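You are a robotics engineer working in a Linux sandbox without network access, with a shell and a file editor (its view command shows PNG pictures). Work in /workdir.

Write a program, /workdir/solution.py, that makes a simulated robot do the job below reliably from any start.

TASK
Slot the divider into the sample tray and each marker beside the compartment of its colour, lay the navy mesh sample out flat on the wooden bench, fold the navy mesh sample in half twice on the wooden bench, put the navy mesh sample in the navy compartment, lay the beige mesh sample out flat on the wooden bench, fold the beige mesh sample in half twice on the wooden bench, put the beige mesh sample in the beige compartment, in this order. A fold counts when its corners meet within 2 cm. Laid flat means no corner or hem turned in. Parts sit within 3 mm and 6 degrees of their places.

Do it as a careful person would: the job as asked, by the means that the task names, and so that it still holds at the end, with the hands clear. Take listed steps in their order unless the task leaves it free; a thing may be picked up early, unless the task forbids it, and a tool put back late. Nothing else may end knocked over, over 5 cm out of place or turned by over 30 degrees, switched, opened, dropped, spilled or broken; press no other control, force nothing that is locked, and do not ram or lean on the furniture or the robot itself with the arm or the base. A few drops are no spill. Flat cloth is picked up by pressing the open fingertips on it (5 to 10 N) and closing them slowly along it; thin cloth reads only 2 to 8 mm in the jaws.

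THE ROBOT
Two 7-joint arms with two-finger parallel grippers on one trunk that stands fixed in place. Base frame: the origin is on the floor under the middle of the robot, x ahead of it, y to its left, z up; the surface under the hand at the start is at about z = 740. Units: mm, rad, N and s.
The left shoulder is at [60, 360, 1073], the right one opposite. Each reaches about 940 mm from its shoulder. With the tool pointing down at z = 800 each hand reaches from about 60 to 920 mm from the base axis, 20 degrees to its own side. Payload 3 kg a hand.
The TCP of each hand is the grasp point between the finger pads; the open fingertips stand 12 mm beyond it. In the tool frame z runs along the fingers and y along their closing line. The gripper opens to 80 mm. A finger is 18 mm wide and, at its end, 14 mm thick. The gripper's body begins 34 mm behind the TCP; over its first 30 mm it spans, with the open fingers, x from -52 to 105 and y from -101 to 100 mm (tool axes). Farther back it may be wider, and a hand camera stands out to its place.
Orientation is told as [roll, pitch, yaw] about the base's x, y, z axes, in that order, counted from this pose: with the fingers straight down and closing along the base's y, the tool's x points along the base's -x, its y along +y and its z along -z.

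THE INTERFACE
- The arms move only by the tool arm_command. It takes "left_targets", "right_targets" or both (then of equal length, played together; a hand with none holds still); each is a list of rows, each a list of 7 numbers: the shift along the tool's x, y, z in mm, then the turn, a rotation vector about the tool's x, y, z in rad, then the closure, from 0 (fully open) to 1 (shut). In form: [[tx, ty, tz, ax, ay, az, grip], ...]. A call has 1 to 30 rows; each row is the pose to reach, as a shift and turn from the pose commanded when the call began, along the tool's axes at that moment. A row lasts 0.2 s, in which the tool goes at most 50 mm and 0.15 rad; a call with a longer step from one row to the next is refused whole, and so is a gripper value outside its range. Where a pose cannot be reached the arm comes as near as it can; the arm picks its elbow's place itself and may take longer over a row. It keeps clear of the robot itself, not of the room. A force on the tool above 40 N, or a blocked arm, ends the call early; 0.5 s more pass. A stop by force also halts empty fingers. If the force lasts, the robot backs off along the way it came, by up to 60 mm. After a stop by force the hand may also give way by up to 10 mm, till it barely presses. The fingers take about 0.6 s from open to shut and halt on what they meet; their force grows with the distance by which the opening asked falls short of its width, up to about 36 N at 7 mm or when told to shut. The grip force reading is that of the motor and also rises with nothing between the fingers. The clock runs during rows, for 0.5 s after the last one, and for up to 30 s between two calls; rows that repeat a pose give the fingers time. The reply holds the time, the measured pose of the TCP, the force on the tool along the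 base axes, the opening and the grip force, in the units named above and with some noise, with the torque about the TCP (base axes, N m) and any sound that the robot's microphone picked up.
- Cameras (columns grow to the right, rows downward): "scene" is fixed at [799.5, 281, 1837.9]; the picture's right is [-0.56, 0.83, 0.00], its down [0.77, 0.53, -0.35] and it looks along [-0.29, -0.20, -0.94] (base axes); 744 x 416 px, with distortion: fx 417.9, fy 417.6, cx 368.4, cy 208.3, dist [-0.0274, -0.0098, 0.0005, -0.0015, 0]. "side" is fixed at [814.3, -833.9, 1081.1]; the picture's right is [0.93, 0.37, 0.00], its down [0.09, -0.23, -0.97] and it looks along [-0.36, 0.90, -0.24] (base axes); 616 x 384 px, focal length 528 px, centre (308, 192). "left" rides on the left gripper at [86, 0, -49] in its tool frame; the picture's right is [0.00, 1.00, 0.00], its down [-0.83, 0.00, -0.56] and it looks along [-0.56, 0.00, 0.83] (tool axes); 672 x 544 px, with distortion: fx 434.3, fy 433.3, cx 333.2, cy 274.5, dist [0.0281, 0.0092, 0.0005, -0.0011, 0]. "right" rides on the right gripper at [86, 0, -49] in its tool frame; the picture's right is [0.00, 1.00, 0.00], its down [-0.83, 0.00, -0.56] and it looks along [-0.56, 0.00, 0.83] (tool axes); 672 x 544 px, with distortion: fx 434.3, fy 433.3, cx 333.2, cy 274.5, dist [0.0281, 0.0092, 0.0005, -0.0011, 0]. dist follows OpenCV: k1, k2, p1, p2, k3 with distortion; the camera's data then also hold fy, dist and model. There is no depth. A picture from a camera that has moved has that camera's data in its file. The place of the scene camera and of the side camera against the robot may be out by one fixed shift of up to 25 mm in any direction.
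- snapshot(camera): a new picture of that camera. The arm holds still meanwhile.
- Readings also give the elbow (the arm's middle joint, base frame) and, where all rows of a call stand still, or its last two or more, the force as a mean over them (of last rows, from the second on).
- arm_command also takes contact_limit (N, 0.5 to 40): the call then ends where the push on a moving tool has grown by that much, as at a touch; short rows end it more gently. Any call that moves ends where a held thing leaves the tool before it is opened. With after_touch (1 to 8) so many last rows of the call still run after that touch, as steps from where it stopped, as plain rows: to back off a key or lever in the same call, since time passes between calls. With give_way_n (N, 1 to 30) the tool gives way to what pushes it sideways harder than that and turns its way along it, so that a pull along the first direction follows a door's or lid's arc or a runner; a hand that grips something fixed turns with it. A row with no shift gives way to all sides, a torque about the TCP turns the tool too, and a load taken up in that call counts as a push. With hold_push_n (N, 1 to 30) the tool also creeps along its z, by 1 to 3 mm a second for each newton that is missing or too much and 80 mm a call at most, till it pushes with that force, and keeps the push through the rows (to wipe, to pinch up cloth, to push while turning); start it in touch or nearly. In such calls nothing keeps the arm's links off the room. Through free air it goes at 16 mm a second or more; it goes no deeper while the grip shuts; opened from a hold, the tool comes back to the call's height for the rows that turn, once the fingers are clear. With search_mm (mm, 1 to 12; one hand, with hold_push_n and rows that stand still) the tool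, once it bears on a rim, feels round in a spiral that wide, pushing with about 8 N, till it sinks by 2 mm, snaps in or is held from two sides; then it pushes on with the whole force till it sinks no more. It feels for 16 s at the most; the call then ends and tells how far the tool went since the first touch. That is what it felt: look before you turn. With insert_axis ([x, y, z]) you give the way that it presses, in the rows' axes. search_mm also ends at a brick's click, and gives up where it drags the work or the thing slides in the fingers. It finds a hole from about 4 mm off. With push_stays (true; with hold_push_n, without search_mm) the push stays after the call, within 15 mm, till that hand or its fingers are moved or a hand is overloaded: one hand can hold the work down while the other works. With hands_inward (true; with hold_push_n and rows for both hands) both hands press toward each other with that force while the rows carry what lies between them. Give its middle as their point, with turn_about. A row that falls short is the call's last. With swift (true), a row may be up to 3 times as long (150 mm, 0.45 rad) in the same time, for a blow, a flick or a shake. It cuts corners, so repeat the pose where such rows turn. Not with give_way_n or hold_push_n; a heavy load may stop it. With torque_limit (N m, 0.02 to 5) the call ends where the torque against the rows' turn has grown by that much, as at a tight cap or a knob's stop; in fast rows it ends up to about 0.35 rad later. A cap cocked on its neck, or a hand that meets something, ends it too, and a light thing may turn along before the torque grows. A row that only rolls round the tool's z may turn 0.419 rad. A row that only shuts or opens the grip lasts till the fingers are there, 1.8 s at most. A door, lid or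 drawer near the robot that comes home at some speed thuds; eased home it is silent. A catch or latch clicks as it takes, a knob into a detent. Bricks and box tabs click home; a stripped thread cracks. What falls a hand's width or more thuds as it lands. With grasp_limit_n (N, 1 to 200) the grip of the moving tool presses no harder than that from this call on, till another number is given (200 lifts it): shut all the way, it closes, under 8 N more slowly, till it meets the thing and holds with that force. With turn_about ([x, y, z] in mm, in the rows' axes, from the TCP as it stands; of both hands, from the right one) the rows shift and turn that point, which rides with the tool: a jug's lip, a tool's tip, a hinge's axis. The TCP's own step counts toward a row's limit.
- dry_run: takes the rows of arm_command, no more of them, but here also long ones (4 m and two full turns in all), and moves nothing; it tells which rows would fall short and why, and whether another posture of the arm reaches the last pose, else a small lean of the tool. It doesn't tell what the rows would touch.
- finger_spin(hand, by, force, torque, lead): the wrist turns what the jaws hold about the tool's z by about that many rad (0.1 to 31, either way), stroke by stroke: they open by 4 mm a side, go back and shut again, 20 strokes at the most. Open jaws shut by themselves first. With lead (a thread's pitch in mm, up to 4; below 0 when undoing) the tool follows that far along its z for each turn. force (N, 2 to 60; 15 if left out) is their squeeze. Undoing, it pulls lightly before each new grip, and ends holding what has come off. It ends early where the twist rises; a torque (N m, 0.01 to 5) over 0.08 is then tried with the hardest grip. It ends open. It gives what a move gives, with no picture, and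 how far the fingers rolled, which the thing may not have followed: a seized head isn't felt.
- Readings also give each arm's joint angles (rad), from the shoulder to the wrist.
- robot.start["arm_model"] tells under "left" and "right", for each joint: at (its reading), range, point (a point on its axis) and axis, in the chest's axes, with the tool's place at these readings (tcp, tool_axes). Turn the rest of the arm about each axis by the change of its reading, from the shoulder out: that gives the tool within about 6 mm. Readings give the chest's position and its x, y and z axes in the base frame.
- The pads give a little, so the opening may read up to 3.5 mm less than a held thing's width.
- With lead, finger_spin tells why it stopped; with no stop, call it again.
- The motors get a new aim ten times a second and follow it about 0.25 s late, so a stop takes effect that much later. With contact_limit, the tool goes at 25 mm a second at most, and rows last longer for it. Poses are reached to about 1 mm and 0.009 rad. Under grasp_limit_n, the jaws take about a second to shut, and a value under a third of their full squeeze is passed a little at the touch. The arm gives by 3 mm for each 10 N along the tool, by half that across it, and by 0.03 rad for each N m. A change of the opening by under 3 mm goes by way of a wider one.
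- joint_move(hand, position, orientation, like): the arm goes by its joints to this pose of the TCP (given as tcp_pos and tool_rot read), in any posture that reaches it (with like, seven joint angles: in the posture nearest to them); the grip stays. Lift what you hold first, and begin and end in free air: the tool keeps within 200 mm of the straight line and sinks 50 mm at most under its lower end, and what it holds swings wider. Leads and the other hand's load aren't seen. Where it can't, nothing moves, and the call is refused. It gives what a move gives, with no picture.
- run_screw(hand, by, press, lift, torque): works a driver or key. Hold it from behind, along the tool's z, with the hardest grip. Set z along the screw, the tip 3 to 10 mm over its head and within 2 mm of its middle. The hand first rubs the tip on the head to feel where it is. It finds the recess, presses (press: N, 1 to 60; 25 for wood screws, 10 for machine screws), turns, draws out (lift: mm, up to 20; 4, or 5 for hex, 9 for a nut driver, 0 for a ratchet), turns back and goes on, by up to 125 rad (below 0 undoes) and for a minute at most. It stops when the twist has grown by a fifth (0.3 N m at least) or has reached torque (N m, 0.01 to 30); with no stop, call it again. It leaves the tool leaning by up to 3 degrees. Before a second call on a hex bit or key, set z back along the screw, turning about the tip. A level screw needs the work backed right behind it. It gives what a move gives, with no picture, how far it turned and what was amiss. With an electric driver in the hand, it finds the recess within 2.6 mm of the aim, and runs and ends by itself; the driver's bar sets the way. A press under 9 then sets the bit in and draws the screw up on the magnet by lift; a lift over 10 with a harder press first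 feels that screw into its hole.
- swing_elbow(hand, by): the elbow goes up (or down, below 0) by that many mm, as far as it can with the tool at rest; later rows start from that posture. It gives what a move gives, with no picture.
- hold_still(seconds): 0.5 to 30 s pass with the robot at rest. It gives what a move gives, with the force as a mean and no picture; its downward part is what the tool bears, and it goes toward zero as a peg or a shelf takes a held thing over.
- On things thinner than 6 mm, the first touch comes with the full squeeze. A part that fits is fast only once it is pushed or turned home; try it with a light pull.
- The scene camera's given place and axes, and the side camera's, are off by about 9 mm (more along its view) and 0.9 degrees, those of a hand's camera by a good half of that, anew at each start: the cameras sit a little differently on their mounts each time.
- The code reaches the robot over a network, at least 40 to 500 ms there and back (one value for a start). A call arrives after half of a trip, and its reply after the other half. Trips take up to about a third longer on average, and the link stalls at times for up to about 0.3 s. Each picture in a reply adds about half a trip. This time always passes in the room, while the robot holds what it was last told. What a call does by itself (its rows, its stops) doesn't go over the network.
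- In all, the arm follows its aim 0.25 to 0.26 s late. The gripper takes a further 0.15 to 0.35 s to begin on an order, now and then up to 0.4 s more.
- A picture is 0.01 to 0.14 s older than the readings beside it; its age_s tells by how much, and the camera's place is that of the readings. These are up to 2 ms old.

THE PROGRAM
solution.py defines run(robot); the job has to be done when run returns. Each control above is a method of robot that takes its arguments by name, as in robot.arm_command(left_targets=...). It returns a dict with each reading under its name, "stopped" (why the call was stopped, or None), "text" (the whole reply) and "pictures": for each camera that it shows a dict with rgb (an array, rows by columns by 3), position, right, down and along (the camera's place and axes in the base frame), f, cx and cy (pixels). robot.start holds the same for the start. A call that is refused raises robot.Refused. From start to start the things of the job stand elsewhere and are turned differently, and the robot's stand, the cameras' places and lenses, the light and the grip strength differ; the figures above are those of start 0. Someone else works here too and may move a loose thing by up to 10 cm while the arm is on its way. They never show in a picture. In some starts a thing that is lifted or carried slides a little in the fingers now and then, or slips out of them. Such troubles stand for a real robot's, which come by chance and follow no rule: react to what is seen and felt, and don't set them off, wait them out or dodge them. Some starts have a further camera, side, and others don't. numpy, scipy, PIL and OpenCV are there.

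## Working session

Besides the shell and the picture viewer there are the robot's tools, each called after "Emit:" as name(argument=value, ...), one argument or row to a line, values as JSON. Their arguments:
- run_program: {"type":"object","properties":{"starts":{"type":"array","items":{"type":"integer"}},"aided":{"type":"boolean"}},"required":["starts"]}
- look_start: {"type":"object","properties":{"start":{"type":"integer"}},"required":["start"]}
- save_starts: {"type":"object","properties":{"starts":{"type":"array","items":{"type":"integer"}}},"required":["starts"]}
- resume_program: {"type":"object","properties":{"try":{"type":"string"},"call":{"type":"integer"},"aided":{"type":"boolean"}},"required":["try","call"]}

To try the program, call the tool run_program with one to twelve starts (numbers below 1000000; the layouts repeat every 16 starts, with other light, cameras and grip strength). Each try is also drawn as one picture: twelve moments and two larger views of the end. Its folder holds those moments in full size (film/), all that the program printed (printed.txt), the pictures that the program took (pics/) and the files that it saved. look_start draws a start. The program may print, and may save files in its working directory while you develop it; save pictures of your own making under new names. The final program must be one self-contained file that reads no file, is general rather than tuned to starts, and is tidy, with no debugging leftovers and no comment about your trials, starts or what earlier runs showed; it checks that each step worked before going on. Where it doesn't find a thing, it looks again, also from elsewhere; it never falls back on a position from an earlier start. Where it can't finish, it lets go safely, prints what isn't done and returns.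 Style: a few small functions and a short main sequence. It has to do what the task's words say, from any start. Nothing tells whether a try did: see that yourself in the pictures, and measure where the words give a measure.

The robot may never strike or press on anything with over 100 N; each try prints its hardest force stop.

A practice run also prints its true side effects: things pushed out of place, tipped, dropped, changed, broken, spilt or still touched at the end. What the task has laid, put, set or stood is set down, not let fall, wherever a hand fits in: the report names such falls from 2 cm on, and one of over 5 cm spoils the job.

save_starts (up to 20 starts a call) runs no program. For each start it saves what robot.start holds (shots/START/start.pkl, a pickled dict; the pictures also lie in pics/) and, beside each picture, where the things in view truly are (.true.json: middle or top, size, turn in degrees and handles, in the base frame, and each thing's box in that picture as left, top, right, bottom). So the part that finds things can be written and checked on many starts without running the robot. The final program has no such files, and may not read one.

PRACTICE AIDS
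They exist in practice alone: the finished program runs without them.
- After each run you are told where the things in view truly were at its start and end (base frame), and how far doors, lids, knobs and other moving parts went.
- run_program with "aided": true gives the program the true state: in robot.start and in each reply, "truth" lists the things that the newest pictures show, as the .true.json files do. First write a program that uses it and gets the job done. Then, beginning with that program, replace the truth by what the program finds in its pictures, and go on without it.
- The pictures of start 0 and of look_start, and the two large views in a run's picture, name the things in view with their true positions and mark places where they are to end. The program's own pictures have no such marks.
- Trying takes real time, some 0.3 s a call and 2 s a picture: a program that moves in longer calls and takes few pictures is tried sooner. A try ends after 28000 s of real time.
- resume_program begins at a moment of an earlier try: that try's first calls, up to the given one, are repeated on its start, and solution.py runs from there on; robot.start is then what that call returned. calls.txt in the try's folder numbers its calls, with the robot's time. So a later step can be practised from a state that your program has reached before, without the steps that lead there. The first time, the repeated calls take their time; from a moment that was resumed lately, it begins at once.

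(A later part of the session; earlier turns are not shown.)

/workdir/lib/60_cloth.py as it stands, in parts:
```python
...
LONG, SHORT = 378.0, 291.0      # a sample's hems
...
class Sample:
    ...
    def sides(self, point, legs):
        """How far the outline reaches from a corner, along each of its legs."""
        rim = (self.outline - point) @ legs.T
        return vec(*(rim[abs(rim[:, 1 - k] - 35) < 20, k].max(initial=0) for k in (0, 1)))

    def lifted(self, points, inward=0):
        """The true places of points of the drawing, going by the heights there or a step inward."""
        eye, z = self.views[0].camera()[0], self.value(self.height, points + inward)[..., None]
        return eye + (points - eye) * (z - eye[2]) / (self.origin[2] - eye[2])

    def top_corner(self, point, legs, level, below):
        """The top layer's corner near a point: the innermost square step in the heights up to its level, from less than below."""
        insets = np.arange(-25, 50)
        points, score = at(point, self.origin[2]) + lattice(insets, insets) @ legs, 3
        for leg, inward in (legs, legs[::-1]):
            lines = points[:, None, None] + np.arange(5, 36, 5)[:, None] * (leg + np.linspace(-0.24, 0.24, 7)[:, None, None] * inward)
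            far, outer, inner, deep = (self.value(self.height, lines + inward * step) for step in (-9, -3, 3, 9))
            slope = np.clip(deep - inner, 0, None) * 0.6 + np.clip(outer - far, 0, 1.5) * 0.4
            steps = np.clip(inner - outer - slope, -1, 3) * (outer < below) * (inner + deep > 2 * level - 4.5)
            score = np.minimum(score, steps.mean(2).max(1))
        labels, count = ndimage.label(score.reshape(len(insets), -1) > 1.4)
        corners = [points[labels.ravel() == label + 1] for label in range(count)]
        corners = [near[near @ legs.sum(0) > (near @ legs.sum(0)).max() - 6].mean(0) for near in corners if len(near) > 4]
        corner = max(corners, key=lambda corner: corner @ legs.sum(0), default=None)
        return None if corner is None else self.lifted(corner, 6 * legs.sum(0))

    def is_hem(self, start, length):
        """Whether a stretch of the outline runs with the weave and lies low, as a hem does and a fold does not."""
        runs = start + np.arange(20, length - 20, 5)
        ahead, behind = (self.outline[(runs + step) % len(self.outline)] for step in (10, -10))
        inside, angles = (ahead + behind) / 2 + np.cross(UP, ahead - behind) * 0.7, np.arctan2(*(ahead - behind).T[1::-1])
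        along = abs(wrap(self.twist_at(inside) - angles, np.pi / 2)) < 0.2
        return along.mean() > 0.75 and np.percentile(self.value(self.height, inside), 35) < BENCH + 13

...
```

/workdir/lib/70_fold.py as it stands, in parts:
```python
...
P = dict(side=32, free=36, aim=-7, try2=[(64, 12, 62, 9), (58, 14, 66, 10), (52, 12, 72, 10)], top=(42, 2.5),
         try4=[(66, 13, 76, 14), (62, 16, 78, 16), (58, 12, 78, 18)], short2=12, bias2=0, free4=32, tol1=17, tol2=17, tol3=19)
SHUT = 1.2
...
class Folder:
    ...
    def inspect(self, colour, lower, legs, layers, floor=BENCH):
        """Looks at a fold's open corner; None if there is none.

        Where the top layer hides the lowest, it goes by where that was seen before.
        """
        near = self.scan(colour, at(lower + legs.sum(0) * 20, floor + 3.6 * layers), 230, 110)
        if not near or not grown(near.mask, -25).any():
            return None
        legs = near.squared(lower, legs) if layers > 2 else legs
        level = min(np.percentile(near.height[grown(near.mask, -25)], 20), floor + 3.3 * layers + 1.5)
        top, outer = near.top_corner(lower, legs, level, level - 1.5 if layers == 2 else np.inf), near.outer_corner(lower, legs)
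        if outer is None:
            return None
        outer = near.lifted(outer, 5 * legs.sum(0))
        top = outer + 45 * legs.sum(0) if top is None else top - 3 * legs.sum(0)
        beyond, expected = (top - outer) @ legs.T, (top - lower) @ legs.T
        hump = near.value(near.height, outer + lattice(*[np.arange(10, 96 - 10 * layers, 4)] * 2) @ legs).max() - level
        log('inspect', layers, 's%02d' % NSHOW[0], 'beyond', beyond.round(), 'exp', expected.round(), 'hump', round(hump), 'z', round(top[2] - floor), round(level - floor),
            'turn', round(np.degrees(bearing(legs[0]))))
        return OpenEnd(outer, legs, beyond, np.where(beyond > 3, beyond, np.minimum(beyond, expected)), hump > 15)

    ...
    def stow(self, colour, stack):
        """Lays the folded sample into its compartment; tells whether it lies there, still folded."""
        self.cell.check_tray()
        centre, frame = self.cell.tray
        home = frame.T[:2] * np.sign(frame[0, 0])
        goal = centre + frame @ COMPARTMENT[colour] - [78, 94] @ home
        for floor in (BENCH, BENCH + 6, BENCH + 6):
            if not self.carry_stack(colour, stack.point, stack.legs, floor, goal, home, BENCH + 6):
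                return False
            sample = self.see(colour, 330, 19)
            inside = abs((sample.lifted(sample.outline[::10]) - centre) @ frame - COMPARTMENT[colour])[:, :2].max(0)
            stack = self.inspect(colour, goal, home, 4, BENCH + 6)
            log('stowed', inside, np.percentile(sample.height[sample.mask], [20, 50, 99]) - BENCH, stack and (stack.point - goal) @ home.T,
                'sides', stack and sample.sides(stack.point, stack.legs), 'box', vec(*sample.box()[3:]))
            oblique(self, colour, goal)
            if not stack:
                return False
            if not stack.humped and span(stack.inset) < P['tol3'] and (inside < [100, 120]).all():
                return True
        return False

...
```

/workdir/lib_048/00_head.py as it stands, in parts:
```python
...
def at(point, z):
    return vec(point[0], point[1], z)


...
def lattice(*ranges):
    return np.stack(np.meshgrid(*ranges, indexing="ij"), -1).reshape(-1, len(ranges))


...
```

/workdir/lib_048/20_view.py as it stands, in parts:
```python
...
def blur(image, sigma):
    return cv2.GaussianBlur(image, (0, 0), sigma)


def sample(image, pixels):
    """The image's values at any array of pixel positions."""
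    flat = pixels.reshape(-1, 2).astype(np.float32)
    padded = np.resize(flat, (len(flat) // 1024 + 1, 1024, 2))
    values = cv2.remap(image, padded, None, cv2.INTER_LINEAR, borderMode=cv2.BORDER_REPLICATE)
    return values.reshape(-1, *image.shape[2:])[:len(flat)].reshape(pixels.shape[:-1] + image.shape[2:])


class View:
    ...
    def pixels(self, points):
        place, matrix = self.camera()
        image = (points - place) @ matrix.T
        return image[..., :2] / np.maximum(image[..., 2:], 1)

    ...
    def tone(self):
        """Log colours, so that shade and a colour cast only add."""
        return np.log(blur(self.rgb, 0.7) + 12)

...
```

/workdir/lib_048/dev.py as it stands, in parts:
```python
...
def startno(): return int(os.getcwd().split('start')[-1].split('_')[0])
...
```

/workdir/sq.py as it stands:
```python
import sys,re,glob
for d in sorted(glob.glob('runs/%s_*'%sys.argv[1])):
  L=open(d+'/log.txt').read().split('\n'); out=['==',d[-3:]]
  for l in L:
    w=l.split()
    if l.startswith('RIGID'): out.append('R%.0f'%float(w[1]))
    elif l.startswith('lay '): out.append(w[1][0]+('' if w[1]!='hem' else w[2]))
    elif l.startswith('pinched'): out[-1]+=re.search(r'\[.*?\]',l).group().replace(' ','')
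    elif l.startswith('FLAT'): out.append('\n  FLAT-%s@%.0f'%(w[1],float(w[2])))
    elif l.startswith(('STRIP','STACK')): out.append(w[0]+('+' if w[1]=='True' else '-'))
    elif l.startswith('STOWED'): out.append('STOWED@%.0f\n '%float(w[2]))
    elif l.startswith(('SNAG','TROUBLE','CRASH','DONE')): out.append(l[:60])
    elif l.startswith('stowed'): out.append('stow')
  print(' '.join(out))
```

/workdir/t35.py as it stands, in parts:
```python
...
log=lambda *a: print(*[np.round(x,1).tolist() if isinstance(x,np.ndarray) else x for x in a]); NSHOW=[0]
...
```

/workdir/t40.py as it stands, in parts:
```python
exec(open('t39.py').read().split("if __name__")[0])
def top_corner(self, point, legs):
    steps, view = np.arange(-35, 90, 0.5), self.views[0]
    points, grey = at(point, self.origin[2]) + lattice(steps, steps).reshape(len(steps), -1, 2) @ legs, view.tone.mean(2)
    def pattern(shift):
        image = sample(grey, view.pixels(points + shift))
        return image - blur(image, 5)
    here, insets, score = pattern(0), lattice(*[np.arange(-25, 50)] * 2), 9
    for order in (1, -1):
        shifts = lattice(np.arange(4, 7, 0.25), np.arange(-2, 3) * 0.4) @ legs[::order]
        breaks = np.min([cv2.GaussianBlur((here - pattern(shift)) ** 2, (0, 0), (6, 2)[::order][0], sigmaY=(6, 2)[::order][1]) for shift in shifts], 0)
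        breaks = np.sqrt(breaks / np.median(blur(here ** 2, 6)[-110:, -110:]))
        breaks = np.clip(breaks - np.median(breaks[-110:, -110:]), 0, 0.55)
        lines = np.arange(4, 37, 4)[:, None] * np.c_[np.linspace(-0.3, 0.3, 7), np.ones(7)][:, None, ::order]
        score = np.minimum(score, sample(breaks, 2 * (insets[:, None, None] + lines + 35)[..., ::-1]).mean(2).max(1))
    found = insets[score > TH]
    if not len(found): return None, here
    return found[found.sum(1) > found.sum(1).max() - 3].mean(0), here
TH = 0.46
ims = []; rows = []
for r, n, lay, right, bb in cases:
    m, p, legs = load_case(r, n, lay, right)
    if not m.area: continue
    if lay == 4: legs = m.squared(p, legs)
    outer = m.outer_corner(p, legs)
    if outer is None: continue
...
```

View /workdir/v/a.png

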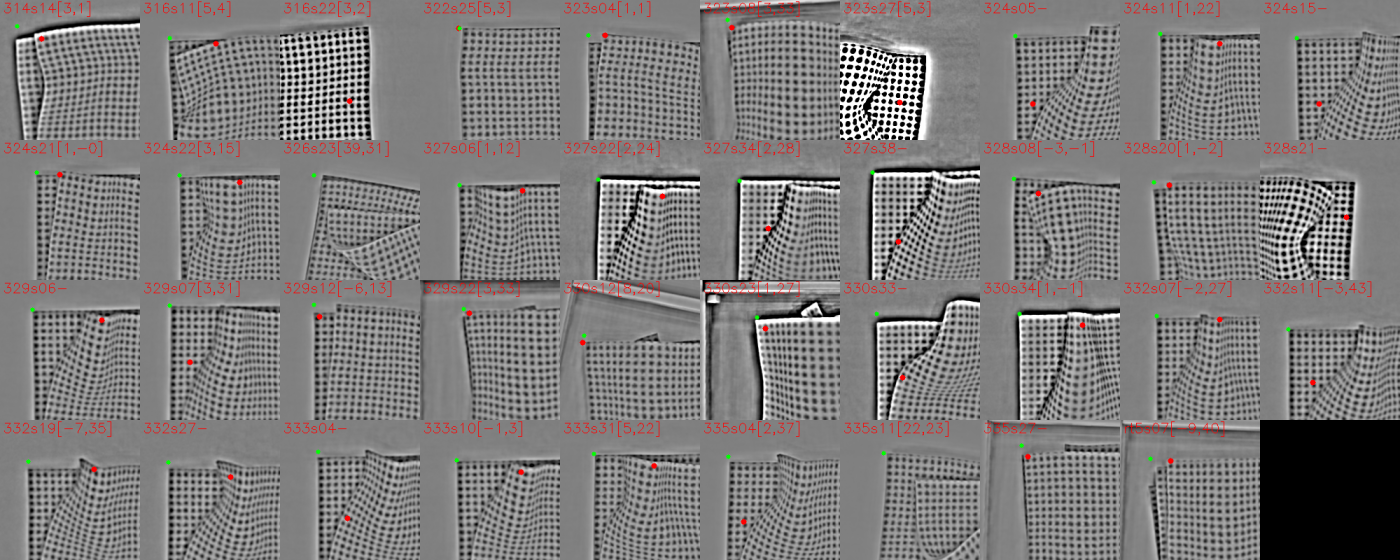

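```bash
cd /workdir; cat sub.py; cp -r lib lib_050; python3 - <<'E'
from sub import sub
s=open('lib/60_cloth.py').read()
a=s.index("    def top_corner("); b=s.index("    def is_hem(")
s=s[:a]+'''    def top_corner(self, point, legs):
        """The top layer's corner near a point: the innermost place where two breaks in the weave meet squarely, or None."""
        steps, view = np.arange(-35, 90, 0.5), self.views[0]
        points, grey = at(point, self.origin[2]) + lattice(steps, steps).reshape(len(steps), -1, 2) @ legs, view.tone.mean(2)

        def pattern(shift):
            image = sample(grey, view.pixels(points + shift))
            return image - blur(image, 5)

        here, insets, score = pattern(0), lattice(*[np.arange(-25, 50)] * 2), 1
        for order in (1, -1):
            sigmas, shifts = (6, 2)[::order], lattice(np.arange(4, 7, 0.25), np.arange(-2, 3) * 0.4) @ legs[::order]
            breaks = np.min([cv2.GaussianBlur((here - pattern(shift)) ** 2, (0, 0), sigmas[0], None, sigmas[1]) for shift in shifts], 0)
            breaks = np.sqrt(breaks / np.median(blur(here ** 2, 6)[-110:, -110:]))
            breaks = np.clip(breaks - np.median(breaks[-110:, -110:]), 0, 0.55)
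            lines = np.arange(4, 37, 4)[:, None] * lattice(np.linspace(-0.3, 0.3, 7), [1])[:, None, ::order]
            score = np.minimum(score, sample(breaks, 2 * (insets[:, None, None] + lines + 35)[..., ::-1]).mean(2).max(1))
        found = insets[score > 0.44]
        if not len(found):
            return None
        inset = found[found.sum(1) > found.sum(1).max() - 3].mean(0) - 2.5
        return self.lifted(at(point, self.origin[2]) + inset @ legs, 7 * legs.sum(0))

'''+s[b:]
open('lib/60_cloth.py','w').write(s)
s=open('lib/70_fold.py').read()
s=s.replace("near.top_corner(lower, legs, level, level - 1.5 if layers == 2 else np.inf), near","near.top_corner(lower, legs), near")
s=s.replace("if top is None else top - 3 * legs.sum(0)","if top is None else top")
s=s.replace("try4=[(66, 13, 76, 14), (62, 16, 78, 16), (58, 12, 78, 18)]","try4=[(73, 13, 76, 14), (68, 16, 78, 16), (62, 12, 78, 18)]")
s=s.replace("and (inside < [100, 120]).all():","and (inside < [100, 120]).all() \\\n                    and abs(sample.sides(stack.point, stack.legs)[1] - LONG / 2 - 1) < 8:")
open('lib/70_fold.py','w').write(s)
E
cat > exp/f4.py <<'E'
job = run
@guarded
def run(robot):
    global LIMIT; LIMIT = 4200
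    k = startno()
    P.update(tol1=19, tol2=22, tol3=25, free=[30, 42][k % 2])
    if k // 2 % 2: P['try4'][0] = (73, 10, 78, 16)
    log('P', P['free'], P['try4'][0])
    job(robot); log('DONE', time.time() - robot.t0)
E
python3 t35.py; cat t26.py | head -30; python3 t26.py 2>&1 | tail -5; ./mk.sh exp/f4.py
```

```text
def sub(path, pairs):
    s=open(path).read()
    for a,b,new in pairs:
        i=s.index(a); j=s.index(b,i) if b else i+len(a)
        s=s[:i]+new+s[j:]
    open(path,'w').write(s)
046_start314 inspect 4 s08 beyond [5.0, 6.0] exp [0.0, 2.0] hump 5 z 15 13 turn -1
     [133. 134.] [136. 133.]
046_start314 inspect 4 s10 beyond [6.0, 11.0] exp [3.0, 4.0] hump 8 z 14 15 turn 1
     [155. 189.] [189. 157.]
046_start314 inspect 4 s26 beyond [4.0, 7.0] exp [-0.0, -7.0] hump 2 z 14 13 turn 2
     [135. 143.] [143. 139.]
046_start314 inspect 4 s28 beyond [13.0, 6.0] exp [1.0, 15.0] hump 37 z 37 15 turn -1
     [161. 177.] [194. 162.]
046_start322 inspect 4 s27 beyond [-0.0, 15.0] exp [-12.0, 3.0] hump 4 z 14 13 turn -3
     [141. 144.] [142. 140.]
046_start322 inspect 4 s29 beyond [-1.0, 17.0] exp [-6.0, -7.0] hump 4 z 11 15 turn 0
     [150. 191.] [188. 154.]
046_start323 inspect 4 s06 beyond [5.0, 5.0] exp [4.0, -11.0] hump 3 z 13 13 turn 1
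     [131. 146.] [145. 133.]
046_start323 inspect 4 s08 beyond [3.0, 2.0] exp [-7.0, -4.0] hump 21 z 11 15 turn -3
     [157. 183.] [198. 159.]
047_start5 inspect 4 s04 beyond [-2.0, 5.0] exp [-4.0, -11.0] hump 3 z 13 13 turn 1
     [133. 145.] [144. 134.]
047_start5 inspect 4 s05 beyond [-2.0, 10.0] exp [3.0, -2.0] hump 7 z 10 14 turn 9
     [132. 139.] [143. 136.]
# smoke test of all cloth branches with the fake robot
exec(open('/workdir/kv.py').read()); from fake import Fake
NOB=[0]; keep=lambda *a:None; oblique=lambda *a:None
S=[smp(f'runs/045_start{k}/s{j:02d}',c,330,743) for k,j,c in ((301,1,'navy'),(301,2,'navy'),(301,14,'navy'),(308,20,'beige'),(301,6,'navy'),(307,19,'beige'))]
for front,side,ty in ((263,-87,-487),):
  for P['side'] in (32,):
    r=Fake(globals(),3,4.5); r.t0=0; c=Cell(r); c.tray=(vec(front+288,ty,740),np.eye(3)); c.check_tray=lambda:None
    Folder.find_front=lambda s,b:front; f=Folder(c); f.still_there=lambda *a:True
    S[-1:]=S[-1:]; seq=iter(S*3); f.see=lambda *a:next(seq); txt=[]; log=lambda *a: txt.append(a[1]) if a[0]=='lay' else None
    try: hem=f.lay_flat('navy')
    except (Trouble,StopIteration) as e: print(e); continue
    f.corner_below=lambda hand,c: at(f.arms.pos(hand)+[-45,(189-f.width()/2)*SIDE[hand],0],743); f.inspect=lambda colour,lower,legs,*a:OpenEnd(lower,legs,vec(0,0),vec(0,0),False)
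    st=f.fold_first('navy',hem); r.width=10; st=f.fold_second('navy',*st); r.width=16; print(f.stow("navy",st)); clear_hands(c.arms)
    print(front,txt,r.bad)
False
263 ['drag', 'thread', 'drag', 'drag', 'hem'] []
```

Emit:
run_program(
  starts=[336,337,338,339,340,341,342,343,344,345,346,347],
)

```text
start 336: the program ran to its end; ended at 1441 s after 844 calls; force stops 0; side effects: none; picture: runs/051_start336/film.png
truly, at the start (base frame, mm): tray divider middle [813.0, 50.0, 767.0], turned -90.0 degrees; navy marker middle [784.0, -104.0, 752.0], turned -119.0 degrees; beige marker middle [712.0, 119.0, 766.0], turned -161.0 degrees; navy mesh sample middle [456.0, 407.0, 756.0]; wooden bench top [723.0, -160.0, 740.0], turned -90.0 degrees; navy compartment top [503.0, -269.0, 746.0], turned -90.0 degrees; beige mesh sample middle [768.0, 385.0, 757.0]; beige compartment top [703.0, -269.0, 746.0], turned -90.0 degrees; sample tray middle [603.0, -300.0, 755.0], turned -90.0 degrees; divider rest middle [783.0, 50.0, 749.0], turned -90.0 degrees
truly, at the end (base frame, mm): tray divider middle [591.0, -285.0, 764.0], turned 91.0 degrees; navy marker middle [493.0, -436.0, 777.0], turned 91.0 degrees; beige marker middle [693.0, -434.0, 777.0], turned 91.0 degrees; navy mesh sample middle [488.0, -284.0, 756.0]; wooden bench top [723.0, -160.0, 740.0], turned -90.0 degrees; navy compartment top [491.0, -286.0, 746.0], turned -89.0 degrees; beige mesh sample middle [683.0, -273.0, 756.0]; beige compartment top [691.0, -284.0, 746.0], turned -89.0 degrees
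Done.

start 337: the program ran to its end; ended at 1742 s after 1012 calls; force stops 5, the hardest at 40 N; side effects: none; picture: runs/051_start337/film.png
truly, at the start (base frame, mm): tray divider middle [813.0, -100.0, 767.0], turned -90.0 degrees; navy marker middle [663.0, -133.0, 761.0], turned 16.0 degrees; beige marker middle [677.0, 32.0, 761.0], turned -131.0 degrees; navy mesh sample middle [456.0, 257.0, 756.0]; wooden bench top [723.0, -310.0, 740.0], turned -90.0 degrees; navy compartment top [503.0, -419.0, 746.0], turned -90.0 degrees; beige mesh sample middle [781.0, 281.0, 756.0]; beige compartment top [703.0, -419.0, 746.0], turned -90.0 degrees; sample tray middle [603.0, -450.0, 755.0], turned -90.0 degrees; divider rest middle [783.0, -100.0, 749.0], turned -90.0 degrees
truly, at the end (base frame, mm): tray divider middle [636.0, -567.0, 764.0], turned 83.0 degrees; navy marker middle [518.0, -705.0, 777.0], turned 83.0 degrees; beige marker middle [717.0, -730.0, 777.0], turned 83.0 degrees; navy mesh sample middle [533.0, -94.0, 750.0]; wooden bench top [723.0, -310.0, 740.0], turned -90.0 degrees; navy compartment top [537.0, -556.0, 746.0], turned -97.0 degrees; beige mesh sample middle [781.0, 281.0, 755.0]; beige compartment top [736.0, -580.0, 746.0], turned -97.0 degrees; sample tray middle [632.0, -599.0, 755.0], turned -97.0 degrees
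Stopped: the tray was lost from sight. Not done: lay out, fold and stow the navy sample; lay out, fold and stow the beige sample; check that the parts are still in their slots.

start 338: the program ran to its end; ended at 1420 s after 739 calls; force stops 0; side effects: none; picture: runs/051_start338/film.png
truly, at the start (base frame, mm): tray divider middle [770.0, 3.0, 767.0], turned -87.0 degrees; navy marker middle [647.0, -62.0, 761.0], turned 11.0 degrees; beige marker middle [587.0, 71.0, 761.0], turned -93.0 degrees; navy mesh sample middle [406.0, 357.0, 756.0]; wooden bench top [673.0, -210.0, 740.0], turned -90.0 degrees; navy compartment top [453.0, -319.0, 746.0], turned -90.0 degrees; beige mesh sample middle [731.0, 338.0, 757.0]; beige compartment top [653.0, -319.0, 746.0], turned -90.0 degrees; divider rest middle [740.0, 1.0, 749.0], turned -87.0 degrees; sample tray middle [553.0, -350.0, 755.0], turned -90.0 degrees
truly, at the end (base frame, mm): tray divider middle [549.0, -318.0, 764.0], turned -90.0 degrees; navy marker middle [449.0, -468.0, 777.0], turned 90.0 degrees; beige marker middle [649.0, -468.0, 777.0], turned -90.0 degrees; navy mesh sample middle [451.0, -309.0, 757.0]; wooden bench top [673.0, -210.0, 740.0], turned -90.0 degrees; navy compartment top [449.0, -318.0, 746.0], turned -90.0 degrees; beige mesh sample middle [644.0, -313.0, 759.0]; beige compartment top [649.0, -318.0, 746.0], turned -90.0 degrees
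Done.

start 339: the program ran to its end; ended at 949 s after 587 calls; force stops 0; side effects: none; picture: runs/051_start339/film.png
truly, at the start (base frame, mm): tray divider middle [763.0, -150.0, 767.0], turned -90.0 degrees; navy marker middle [633.0, -270.0, 761.0], turned 85.0 degrees; beige marker middle [690.0, -14.0, 767.0], turned -85.0 degrees; navy mesh sample middle [406.0, 206.0, 756.0]; wooden bench top [673.0, -360.0, 740.0], turned -90.0 degrees; navy compartment top [453.0, -469.0, 746.0], turned -90.0 degrees; beige mesh sample middle [732.0, 214.0, 756.0]; beige compartment top [653.0, -469.0, 746.0], turned -90.0 degrees; sample tray middle [553.0, -500.0, 755.0], turned -90.0 degrees
truly, at the end (base frame, mm): tray divider middle [547.0, -466.0, 764.0], turned -90.0 degrees; navy marker middle [447.0, -616.0, 777.0], turned 90.0 degrees; beige marker middle [647.0, -616.0, 777.0], turned -90.0 degrees; navy mesh sample middle [444.0, -466.0, 756.0]; wooden bench top [673.0, -360.0, 740.0], turned -90.0 degrees; navy compartment top [447.0, -466.0, 746.0], turned -90.0 degrees; beige mesh sample middle [638.0, -470.0, 755.0]; beige compartment top [647.0, -465.0, 746.0], turned -90.0 degrees; sample tray middle [547.0, -497.0, 755.0], turned -90.0 degrees
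Done.

start 340: the program ran to its end; ended at 1167 s after 589 calls; force stops 0; side effects: none; picture: runs/051_start340/film.png
truly, at the start (base frame, mm): tray divider middle [813.0, 0.0, 767.0], turned -90.0 degrees; navy marker middle [742.0, -107.0, 770.0], turned -40.0 degrees; beige marker middle [674.0, 43.0, 761.0], turned 44.0 degrees; navy mesh sample middle [456.0, 357.0, 756.0]; wooden bench top [723.0, -210.0, 740.0], turned -90.0 degrees; navy compartment top [503.0, -319.0, 746.0], turned -90.0 degrees; beige mesh sample middle [779.0, 360.0, 756.0]; beige compartment top [703.0, -319.0, 746.0], turned -90.0 degrees; sample tray middle [603.0, -350.0, 755.0], turned -90.0 degrees; divider rest middle [783.0, 0.0, 749.0], turned -90.0 degrees
truly, at the end (base frame, mm): tray divider middle [600.0, -312.0, 764.0], turned 90.0 degrees; navy marker middle [499.0, -463.0, 777.0], turned -90.0 degrees; beige marker middle [699.0, -464.0, 777.0], turned 90.0 degrees; navy mesh sample middle [493.0, -303.0, 756.0]; wooden bench top [723.0, -210.0, 740.0], turned -90.0 degrees; navy compartment top [500.0, -312.0, 746.0], turned -90.0 degrees; beige mesh sample middle [698.0, -307.0, 758.0]; beige compartment top [700.0, -313.0, 746.0], turned -90.0 degrees
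Done.

start 341: the program ran to its end; ended at 1425 s after 816 calls; force stops 2, the hardest at 40 N; side effects: none; picture: runs/051_start341/film.png
truly, at the start (base frame, mm): tray divider middle [758.0, -1.0, 767.0], turned -94.0 degrees; navy marker middle [673.0, -81.0, 770.0], turned -8.0 degrees; beige marker middle [709.0, 123.0, 770.0], turned -82.0 degrees; navy mesh sample middle [406.0, 357.0, 756.0]; wooden bench top [673.0, -210.0, 740.0], turned -90.0 degrees; navy compartment top [453.0, -319.0, 746.0], turned -90.0 degrees; beige mesh sample middle [724.0, 351.0, 756.0]; beige compartment top [653.0, -319.0, 746.0], turned -90.0 degrees; sample tray middle [553.0, -350.0, 755.0], turned -90.0 degrees; divider rest middle [728.0, 1.0, 749.0], turned -94.0 degrees
truly, at the end (base frame, mm): tray divider middle [562.0, -370.0, 764.0], turned -86.0 degrees; navy marker middle [472.0, -527.0, 777.0], turned 94.0 degrees; beige marker middle [672.0, -514.0, 777.0], turned -86.0 degrees; navy mesh sample middle [466.0, -377.0, 755.0]; wooden bench top [673.0, -210.0, 740.0], turned -90.0 degrees; navy compartment top [463.0, -377.0, 746.0], turned -86.0 degrees; beige mesh sample middle [647.0, -361.0, 758.0]; beige compartment top [662.0, -364.0, 746.0], turned -86.0 degrees
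truly, parts that move: light switch rocker turns from -7 (shut) to 7 (open) degrees: 7 at the start, 7 to 7 on the way, 7 at the end
Done.

start 342: the program crashed; ended at 2190 s after 1158 calls; force stops 0; side effects: sample beige is still touched; picture: runs/051_start342/film.png
truly, at the start (base frame, mm): tray divider middle [763.0, -200.0, 767.0], turned -90.0 degrees; navy marker middle [624.0, -290.0, 761.0], turned 51.0 degrees; beige marker middle [718.0, -128.0, 770.0], turned 152.0 degrees; navy mesh sample middle [406.0, 157.0, 756.0]; wooden bench top [673.0, -410.0, 740.0], turned -90.0 degrees; navy compartment top [453.0, -519.0, 746.0], turned -90.0 degrees; beige mesh sample middle [755.0, 159.0, 756.0]; beige compartment top [653.0, -519.0, 746.0], turned -90.0 degrees; sample tray middle [553.0, -550.0, 755.0], turned -90.0 degrees; divider rest middle [733.0, -200.0, 749.0], turned -90.0 degrees
truly, at the end (base frame, mm): tray divider middle [550.0, -513.0, 764.0], turned -90.0 degrees; navy marker middle [450.0, -664.0, 777.0], turned 90.0 degrees; beige marker middle [649.0, -664.0, 777.0], turned 90.0 degrees; navy mesh sample middle [451.0, -509.0, 758.0]; wooden bench top [673.0, -410.0, 740.0], turned -90.0 degrees; navy compartment top [450.0, -513.0, 746.0], turned -90.0 degrees; beige mesh sample middle [477.0, -186.0, 749.0]; beige compartment top [650.0, -514.0, 746.0], turned -90.0 degrees; divider rest middle [734.0, -200.0, 749.0], turned -90.0 degrees; sample tray middle [550.0, -544.0, 755.0], turned -90.0 degrees
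dev time limit

start 343: the program crashed; ended at 2365 s after 1250 calls; force stops 0; side effects: none; picture: runs/051_start343/film.png
truly, at the start (base frame, mm): tray divider middle [813.0, -50.0, 767.0], turned -90.0 degrees; navy marker middle [665.0, -65.0, 761.0], turned -81.0 degrees; beige marker middle [718.0, 60.0, 767.0], turned 13.0 degrees; navy mesh sample middle [456.0, 307.0, 756.0]; wooden bench top [723.0, -260.0, 740.0], turned -90.0 degrees; navy compartment top [503.0, -369.0, 746.0], turned -90.0 degrees; beige mesh sample middle [761.0, 333.0, 756.0]; beige compartment top [703.0, -369.0, 746.0], turned -90.0 degrees; sample tray middle [603.0, -400.0, 755.0], turned -90.0 degrees; divider rest middle [783.0, -50.0, 749.0], turned -90.0 degrees
truly, at the end (base frame, mm): tray divider middle [597.0, -370.0, 764.0], turned 91.0 degrees; navy marker middle [500.0, -522.0, 777.0], turned -89.0 degrees; beige marker middle [699.0, -519.0, 777.0], turned 91.0 degrees; navy mesh sample middle [496.0, -366.0, 756.0]; wooden bench top [723.0, -260.0, 740.0], turned -90.0 degrees; navy compartment top [497.0, -371.0, 746.0], turned -89.0 degrees; beige mesh sample middle [537.0, -22.0, 742.0]; beige compartment top [697.0, -368.0, 746.0], turned -89.0 degrees; sample tray middle [598.0, -401.0, 755.0], turned -89.0 degrees; divider rest middle [783.0, -50.0, 749.0], turned -90.0 degrees
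truly, parts that move: light switch rocker turns from -7 (shut) to 7 (open) degrees: 7 at the start, 7 to 7 on the way, 7 at the end
dev time limit

start 344: the program ran to its end; ended at 1064 s after 621 calls; force stops 0; side effects: none; picture: runs/051_start344/film.png
truly, at the start (base frame, mm): tray divider middle [812.0, -66.0, 767.0], turned -91.0 degrees; navy marker middle [698.0, -178.0, 761.0], turned 83.0 degrees; beige marker middle [640.0, -13.0, 761.0], turned 62.0 degrees; navy mesh sample middle [456.0, 307.0, 756.0]; wooden bench top [723.0, -260.0, 740.0], turned -90.0 degrees; navy compartment top [503.0, -369.0, 746.0], turned -90.0 degrees; beige mesh sample middle [776.0, 334.0, 757.0]; beige compartment top [703.0, -369.0, 746.0], turned -90.0 degrees; sample tray middle [603.0, -400.0, 755.0], turned -90.0 degrees; divider rest middle [782.0, -65.0, 749.0], turned -91.0 degrees
truly, at the end (base frame, mm): tray divider middle [595.0, -362.0, 764.0], turned 90.0 degrees; navy marker middle [496.0, -514.0, 777.0], turned 90.0 degrees; beige marker middle [695.0, -513.0, 777.0], turned 90.0 degrees; navy mesh sample middle [485.0, -356.0, 759.0]; wooden bench top [723.0, -260.0, 740.0], turned -90.0 degrees; navy compartment top [495.0, -363.0, 746.0], turned -90.0 degrees; beige mesh sample middle [691.0, -355.0, 757.0]; beige compartment top [695.0, -362.0, 746.0], turned -90.0 degrees
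Done.

start 345: the program ran to its end; ended at 2180 s after 1164 calls; force stops 0; side effects: none; picture: runs/051_start345/film.png
truly, at the start (base frame, mm): tray divider middle [820.0, -66.0, 767.0], turned -92.0 degrees; navy marker middle [777.0, -88.0, 770.0], turned -153.0 degrees; beige marker middle [731.0, -18.0, 768.0], turned -178.0 degrees; navy mesh sample middle [456.0, 307.0, 756.0]; wooden bench top [723.0, -260.0, 740.0], turned -90.0 degrees; navy compartment top [503.0, -369.0, 746.0], turned -90.0 degrees; beige mesh sample middle [757.0, 314.0, 756.0]; beige compartment top [703.0, -369.0, 746.0], turned -90.0 degrees; sample tray middle [603.0, -400.0, 755.0], turned -90.0 degrees; divider rest middle [790.0, -65.0, 749.0], turned -92.0 degrees
truly, at the end (base frame, mm): tray divider middle [597.0, -369.0, 764.0], turned -90.0 degrees; navy marker middle [498.0, -520.0, 777.0], turned -90.0 degrees; beige marker middle [698.0, -519.0, 777.0], turned -90.0 degrees; navy mesh sample middle [489.0, -365.0, 756.0]; wooden bench top [723.0, -260.0, 740.0], turned -90.0 degrees; navy compartment top [497.0, -370.0, 746.0], turned -90.0 degrees; beige mesh sample middle [695.0, -364.0, 759.0]; beige compartment top [697.0, -368.0, 746.0], turned -90.0 degrees
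truly, parts that move: light switch rocker turns from -7 (shut) to 7 (open) degrees: 7 at the start, 7 to 7 on the way, 7 at the end
Done.

start 346: the program ran to its end; ended at 1504 s after 822 calls; force stops 0; side effects: none; picture: runs/051_start346/film.png
truly, at the start (base frame, mm): tray divider middle [767.0, -9.0, 767.0], turned -92.0 degrees; navy marker middle [713.0, -119.0, 770.0], turned 28.0 degrees; beige marker middle [620.0, 33.0, 761.0], turned 4.0 degrees; navy mesh sample middle [406.0, 357.0, 756.0]; wooden bench top [673.0, -210.0, 740.0], turned -90.0 degrees; navy compartment top [453.0, -319.0, 746.0], turned -90.0 degrees; beige mesh sample middle [712.0, 360.0, 756.0]; beige compartment top [653.0, -319.0, 746.0], turned -90.0 degrees; sample tray middle [553.0, -350.0, 755.0], turned -90.0 degrees; divider rest middle [737.0, -8.0, 749.0], turned -92.0 degrees
truly, at the end (base frame, mm): tray divider middle [551.0, -320.0, 764.0], turned -90.0 degrees; navy marker middle [451.0, -470.0, 777.0], turned 90.0 degrees; beige marker middle [650.0, -470.0, 777.0], turned 90.0 degrees; navy mesh sample middle [448.0, -312.0, 759.0]; wooden bench top [673.0, -210.0, 740.0], turned -90.0 degrees; navy compartment top [451.0, -319.0, 746.0], turned -90.0 degrees; beige mesh sample middle [642.0, -311.0, 756.0]; beige compartment top [651.0, -319.0, 746.0], turned -90.0 degrees
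Done.

start 347: the program ran to its end; ended at 972 s after 582 calls; force stops 0; side effects: none; picture: runs/051_start347/film.png
truly, at the start (base frame, mm): tray divider middle [813.0, -50.0, 767.0], turned -90.0 degrees; navy marker middle [714.0, -122.0, 766.0], turned 176.0 degrees; beige marker middle [673.0, -19.0, 761.0], turned -153.0 degrees; navy mesh sample middle [456.0, 307.0, 756.0]; wooden bench top [723.0, -260.0, 740.0], turned -90.0 degrees; navy compartment top [503.0, -369.0, 746.0], turned -90.0 degrees; beige mesh sample middle [777.0, 330.0, 756.0]; beige compartment top [703.0, -369.0, 746.0], turned -90.0 degrees; sample tray middle [603.0, -400.0, 755.0], turned -90.0 degrees; divider rest middle [783.0, -50.0, 749.0], turned -90.0 degrees
truly, at the end (base frame, mm): tray divider middle [599.0, -367.0, 764.0], turned -90.0 degrees; navy marker middle [499.0, -517.0, 777.0], turned 90.0 degrees; beige marker middle [699.0, -517.0, 777.0], turned -90.0 degrees; navy mesh sample middle [506.0, -359.0, 758.0]; wooden bench top [723.0, -260.0, 740.0], turned -90.0 degrees; navy compartment top [499.0, -367.0, 746.0], turned -90.0 degrees; beige mesh sample middle [693.0, -359.0, 759.0]; beige compartment top [699.0, -367.0, 746.0], turned -90.0 degrees
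Done.
```

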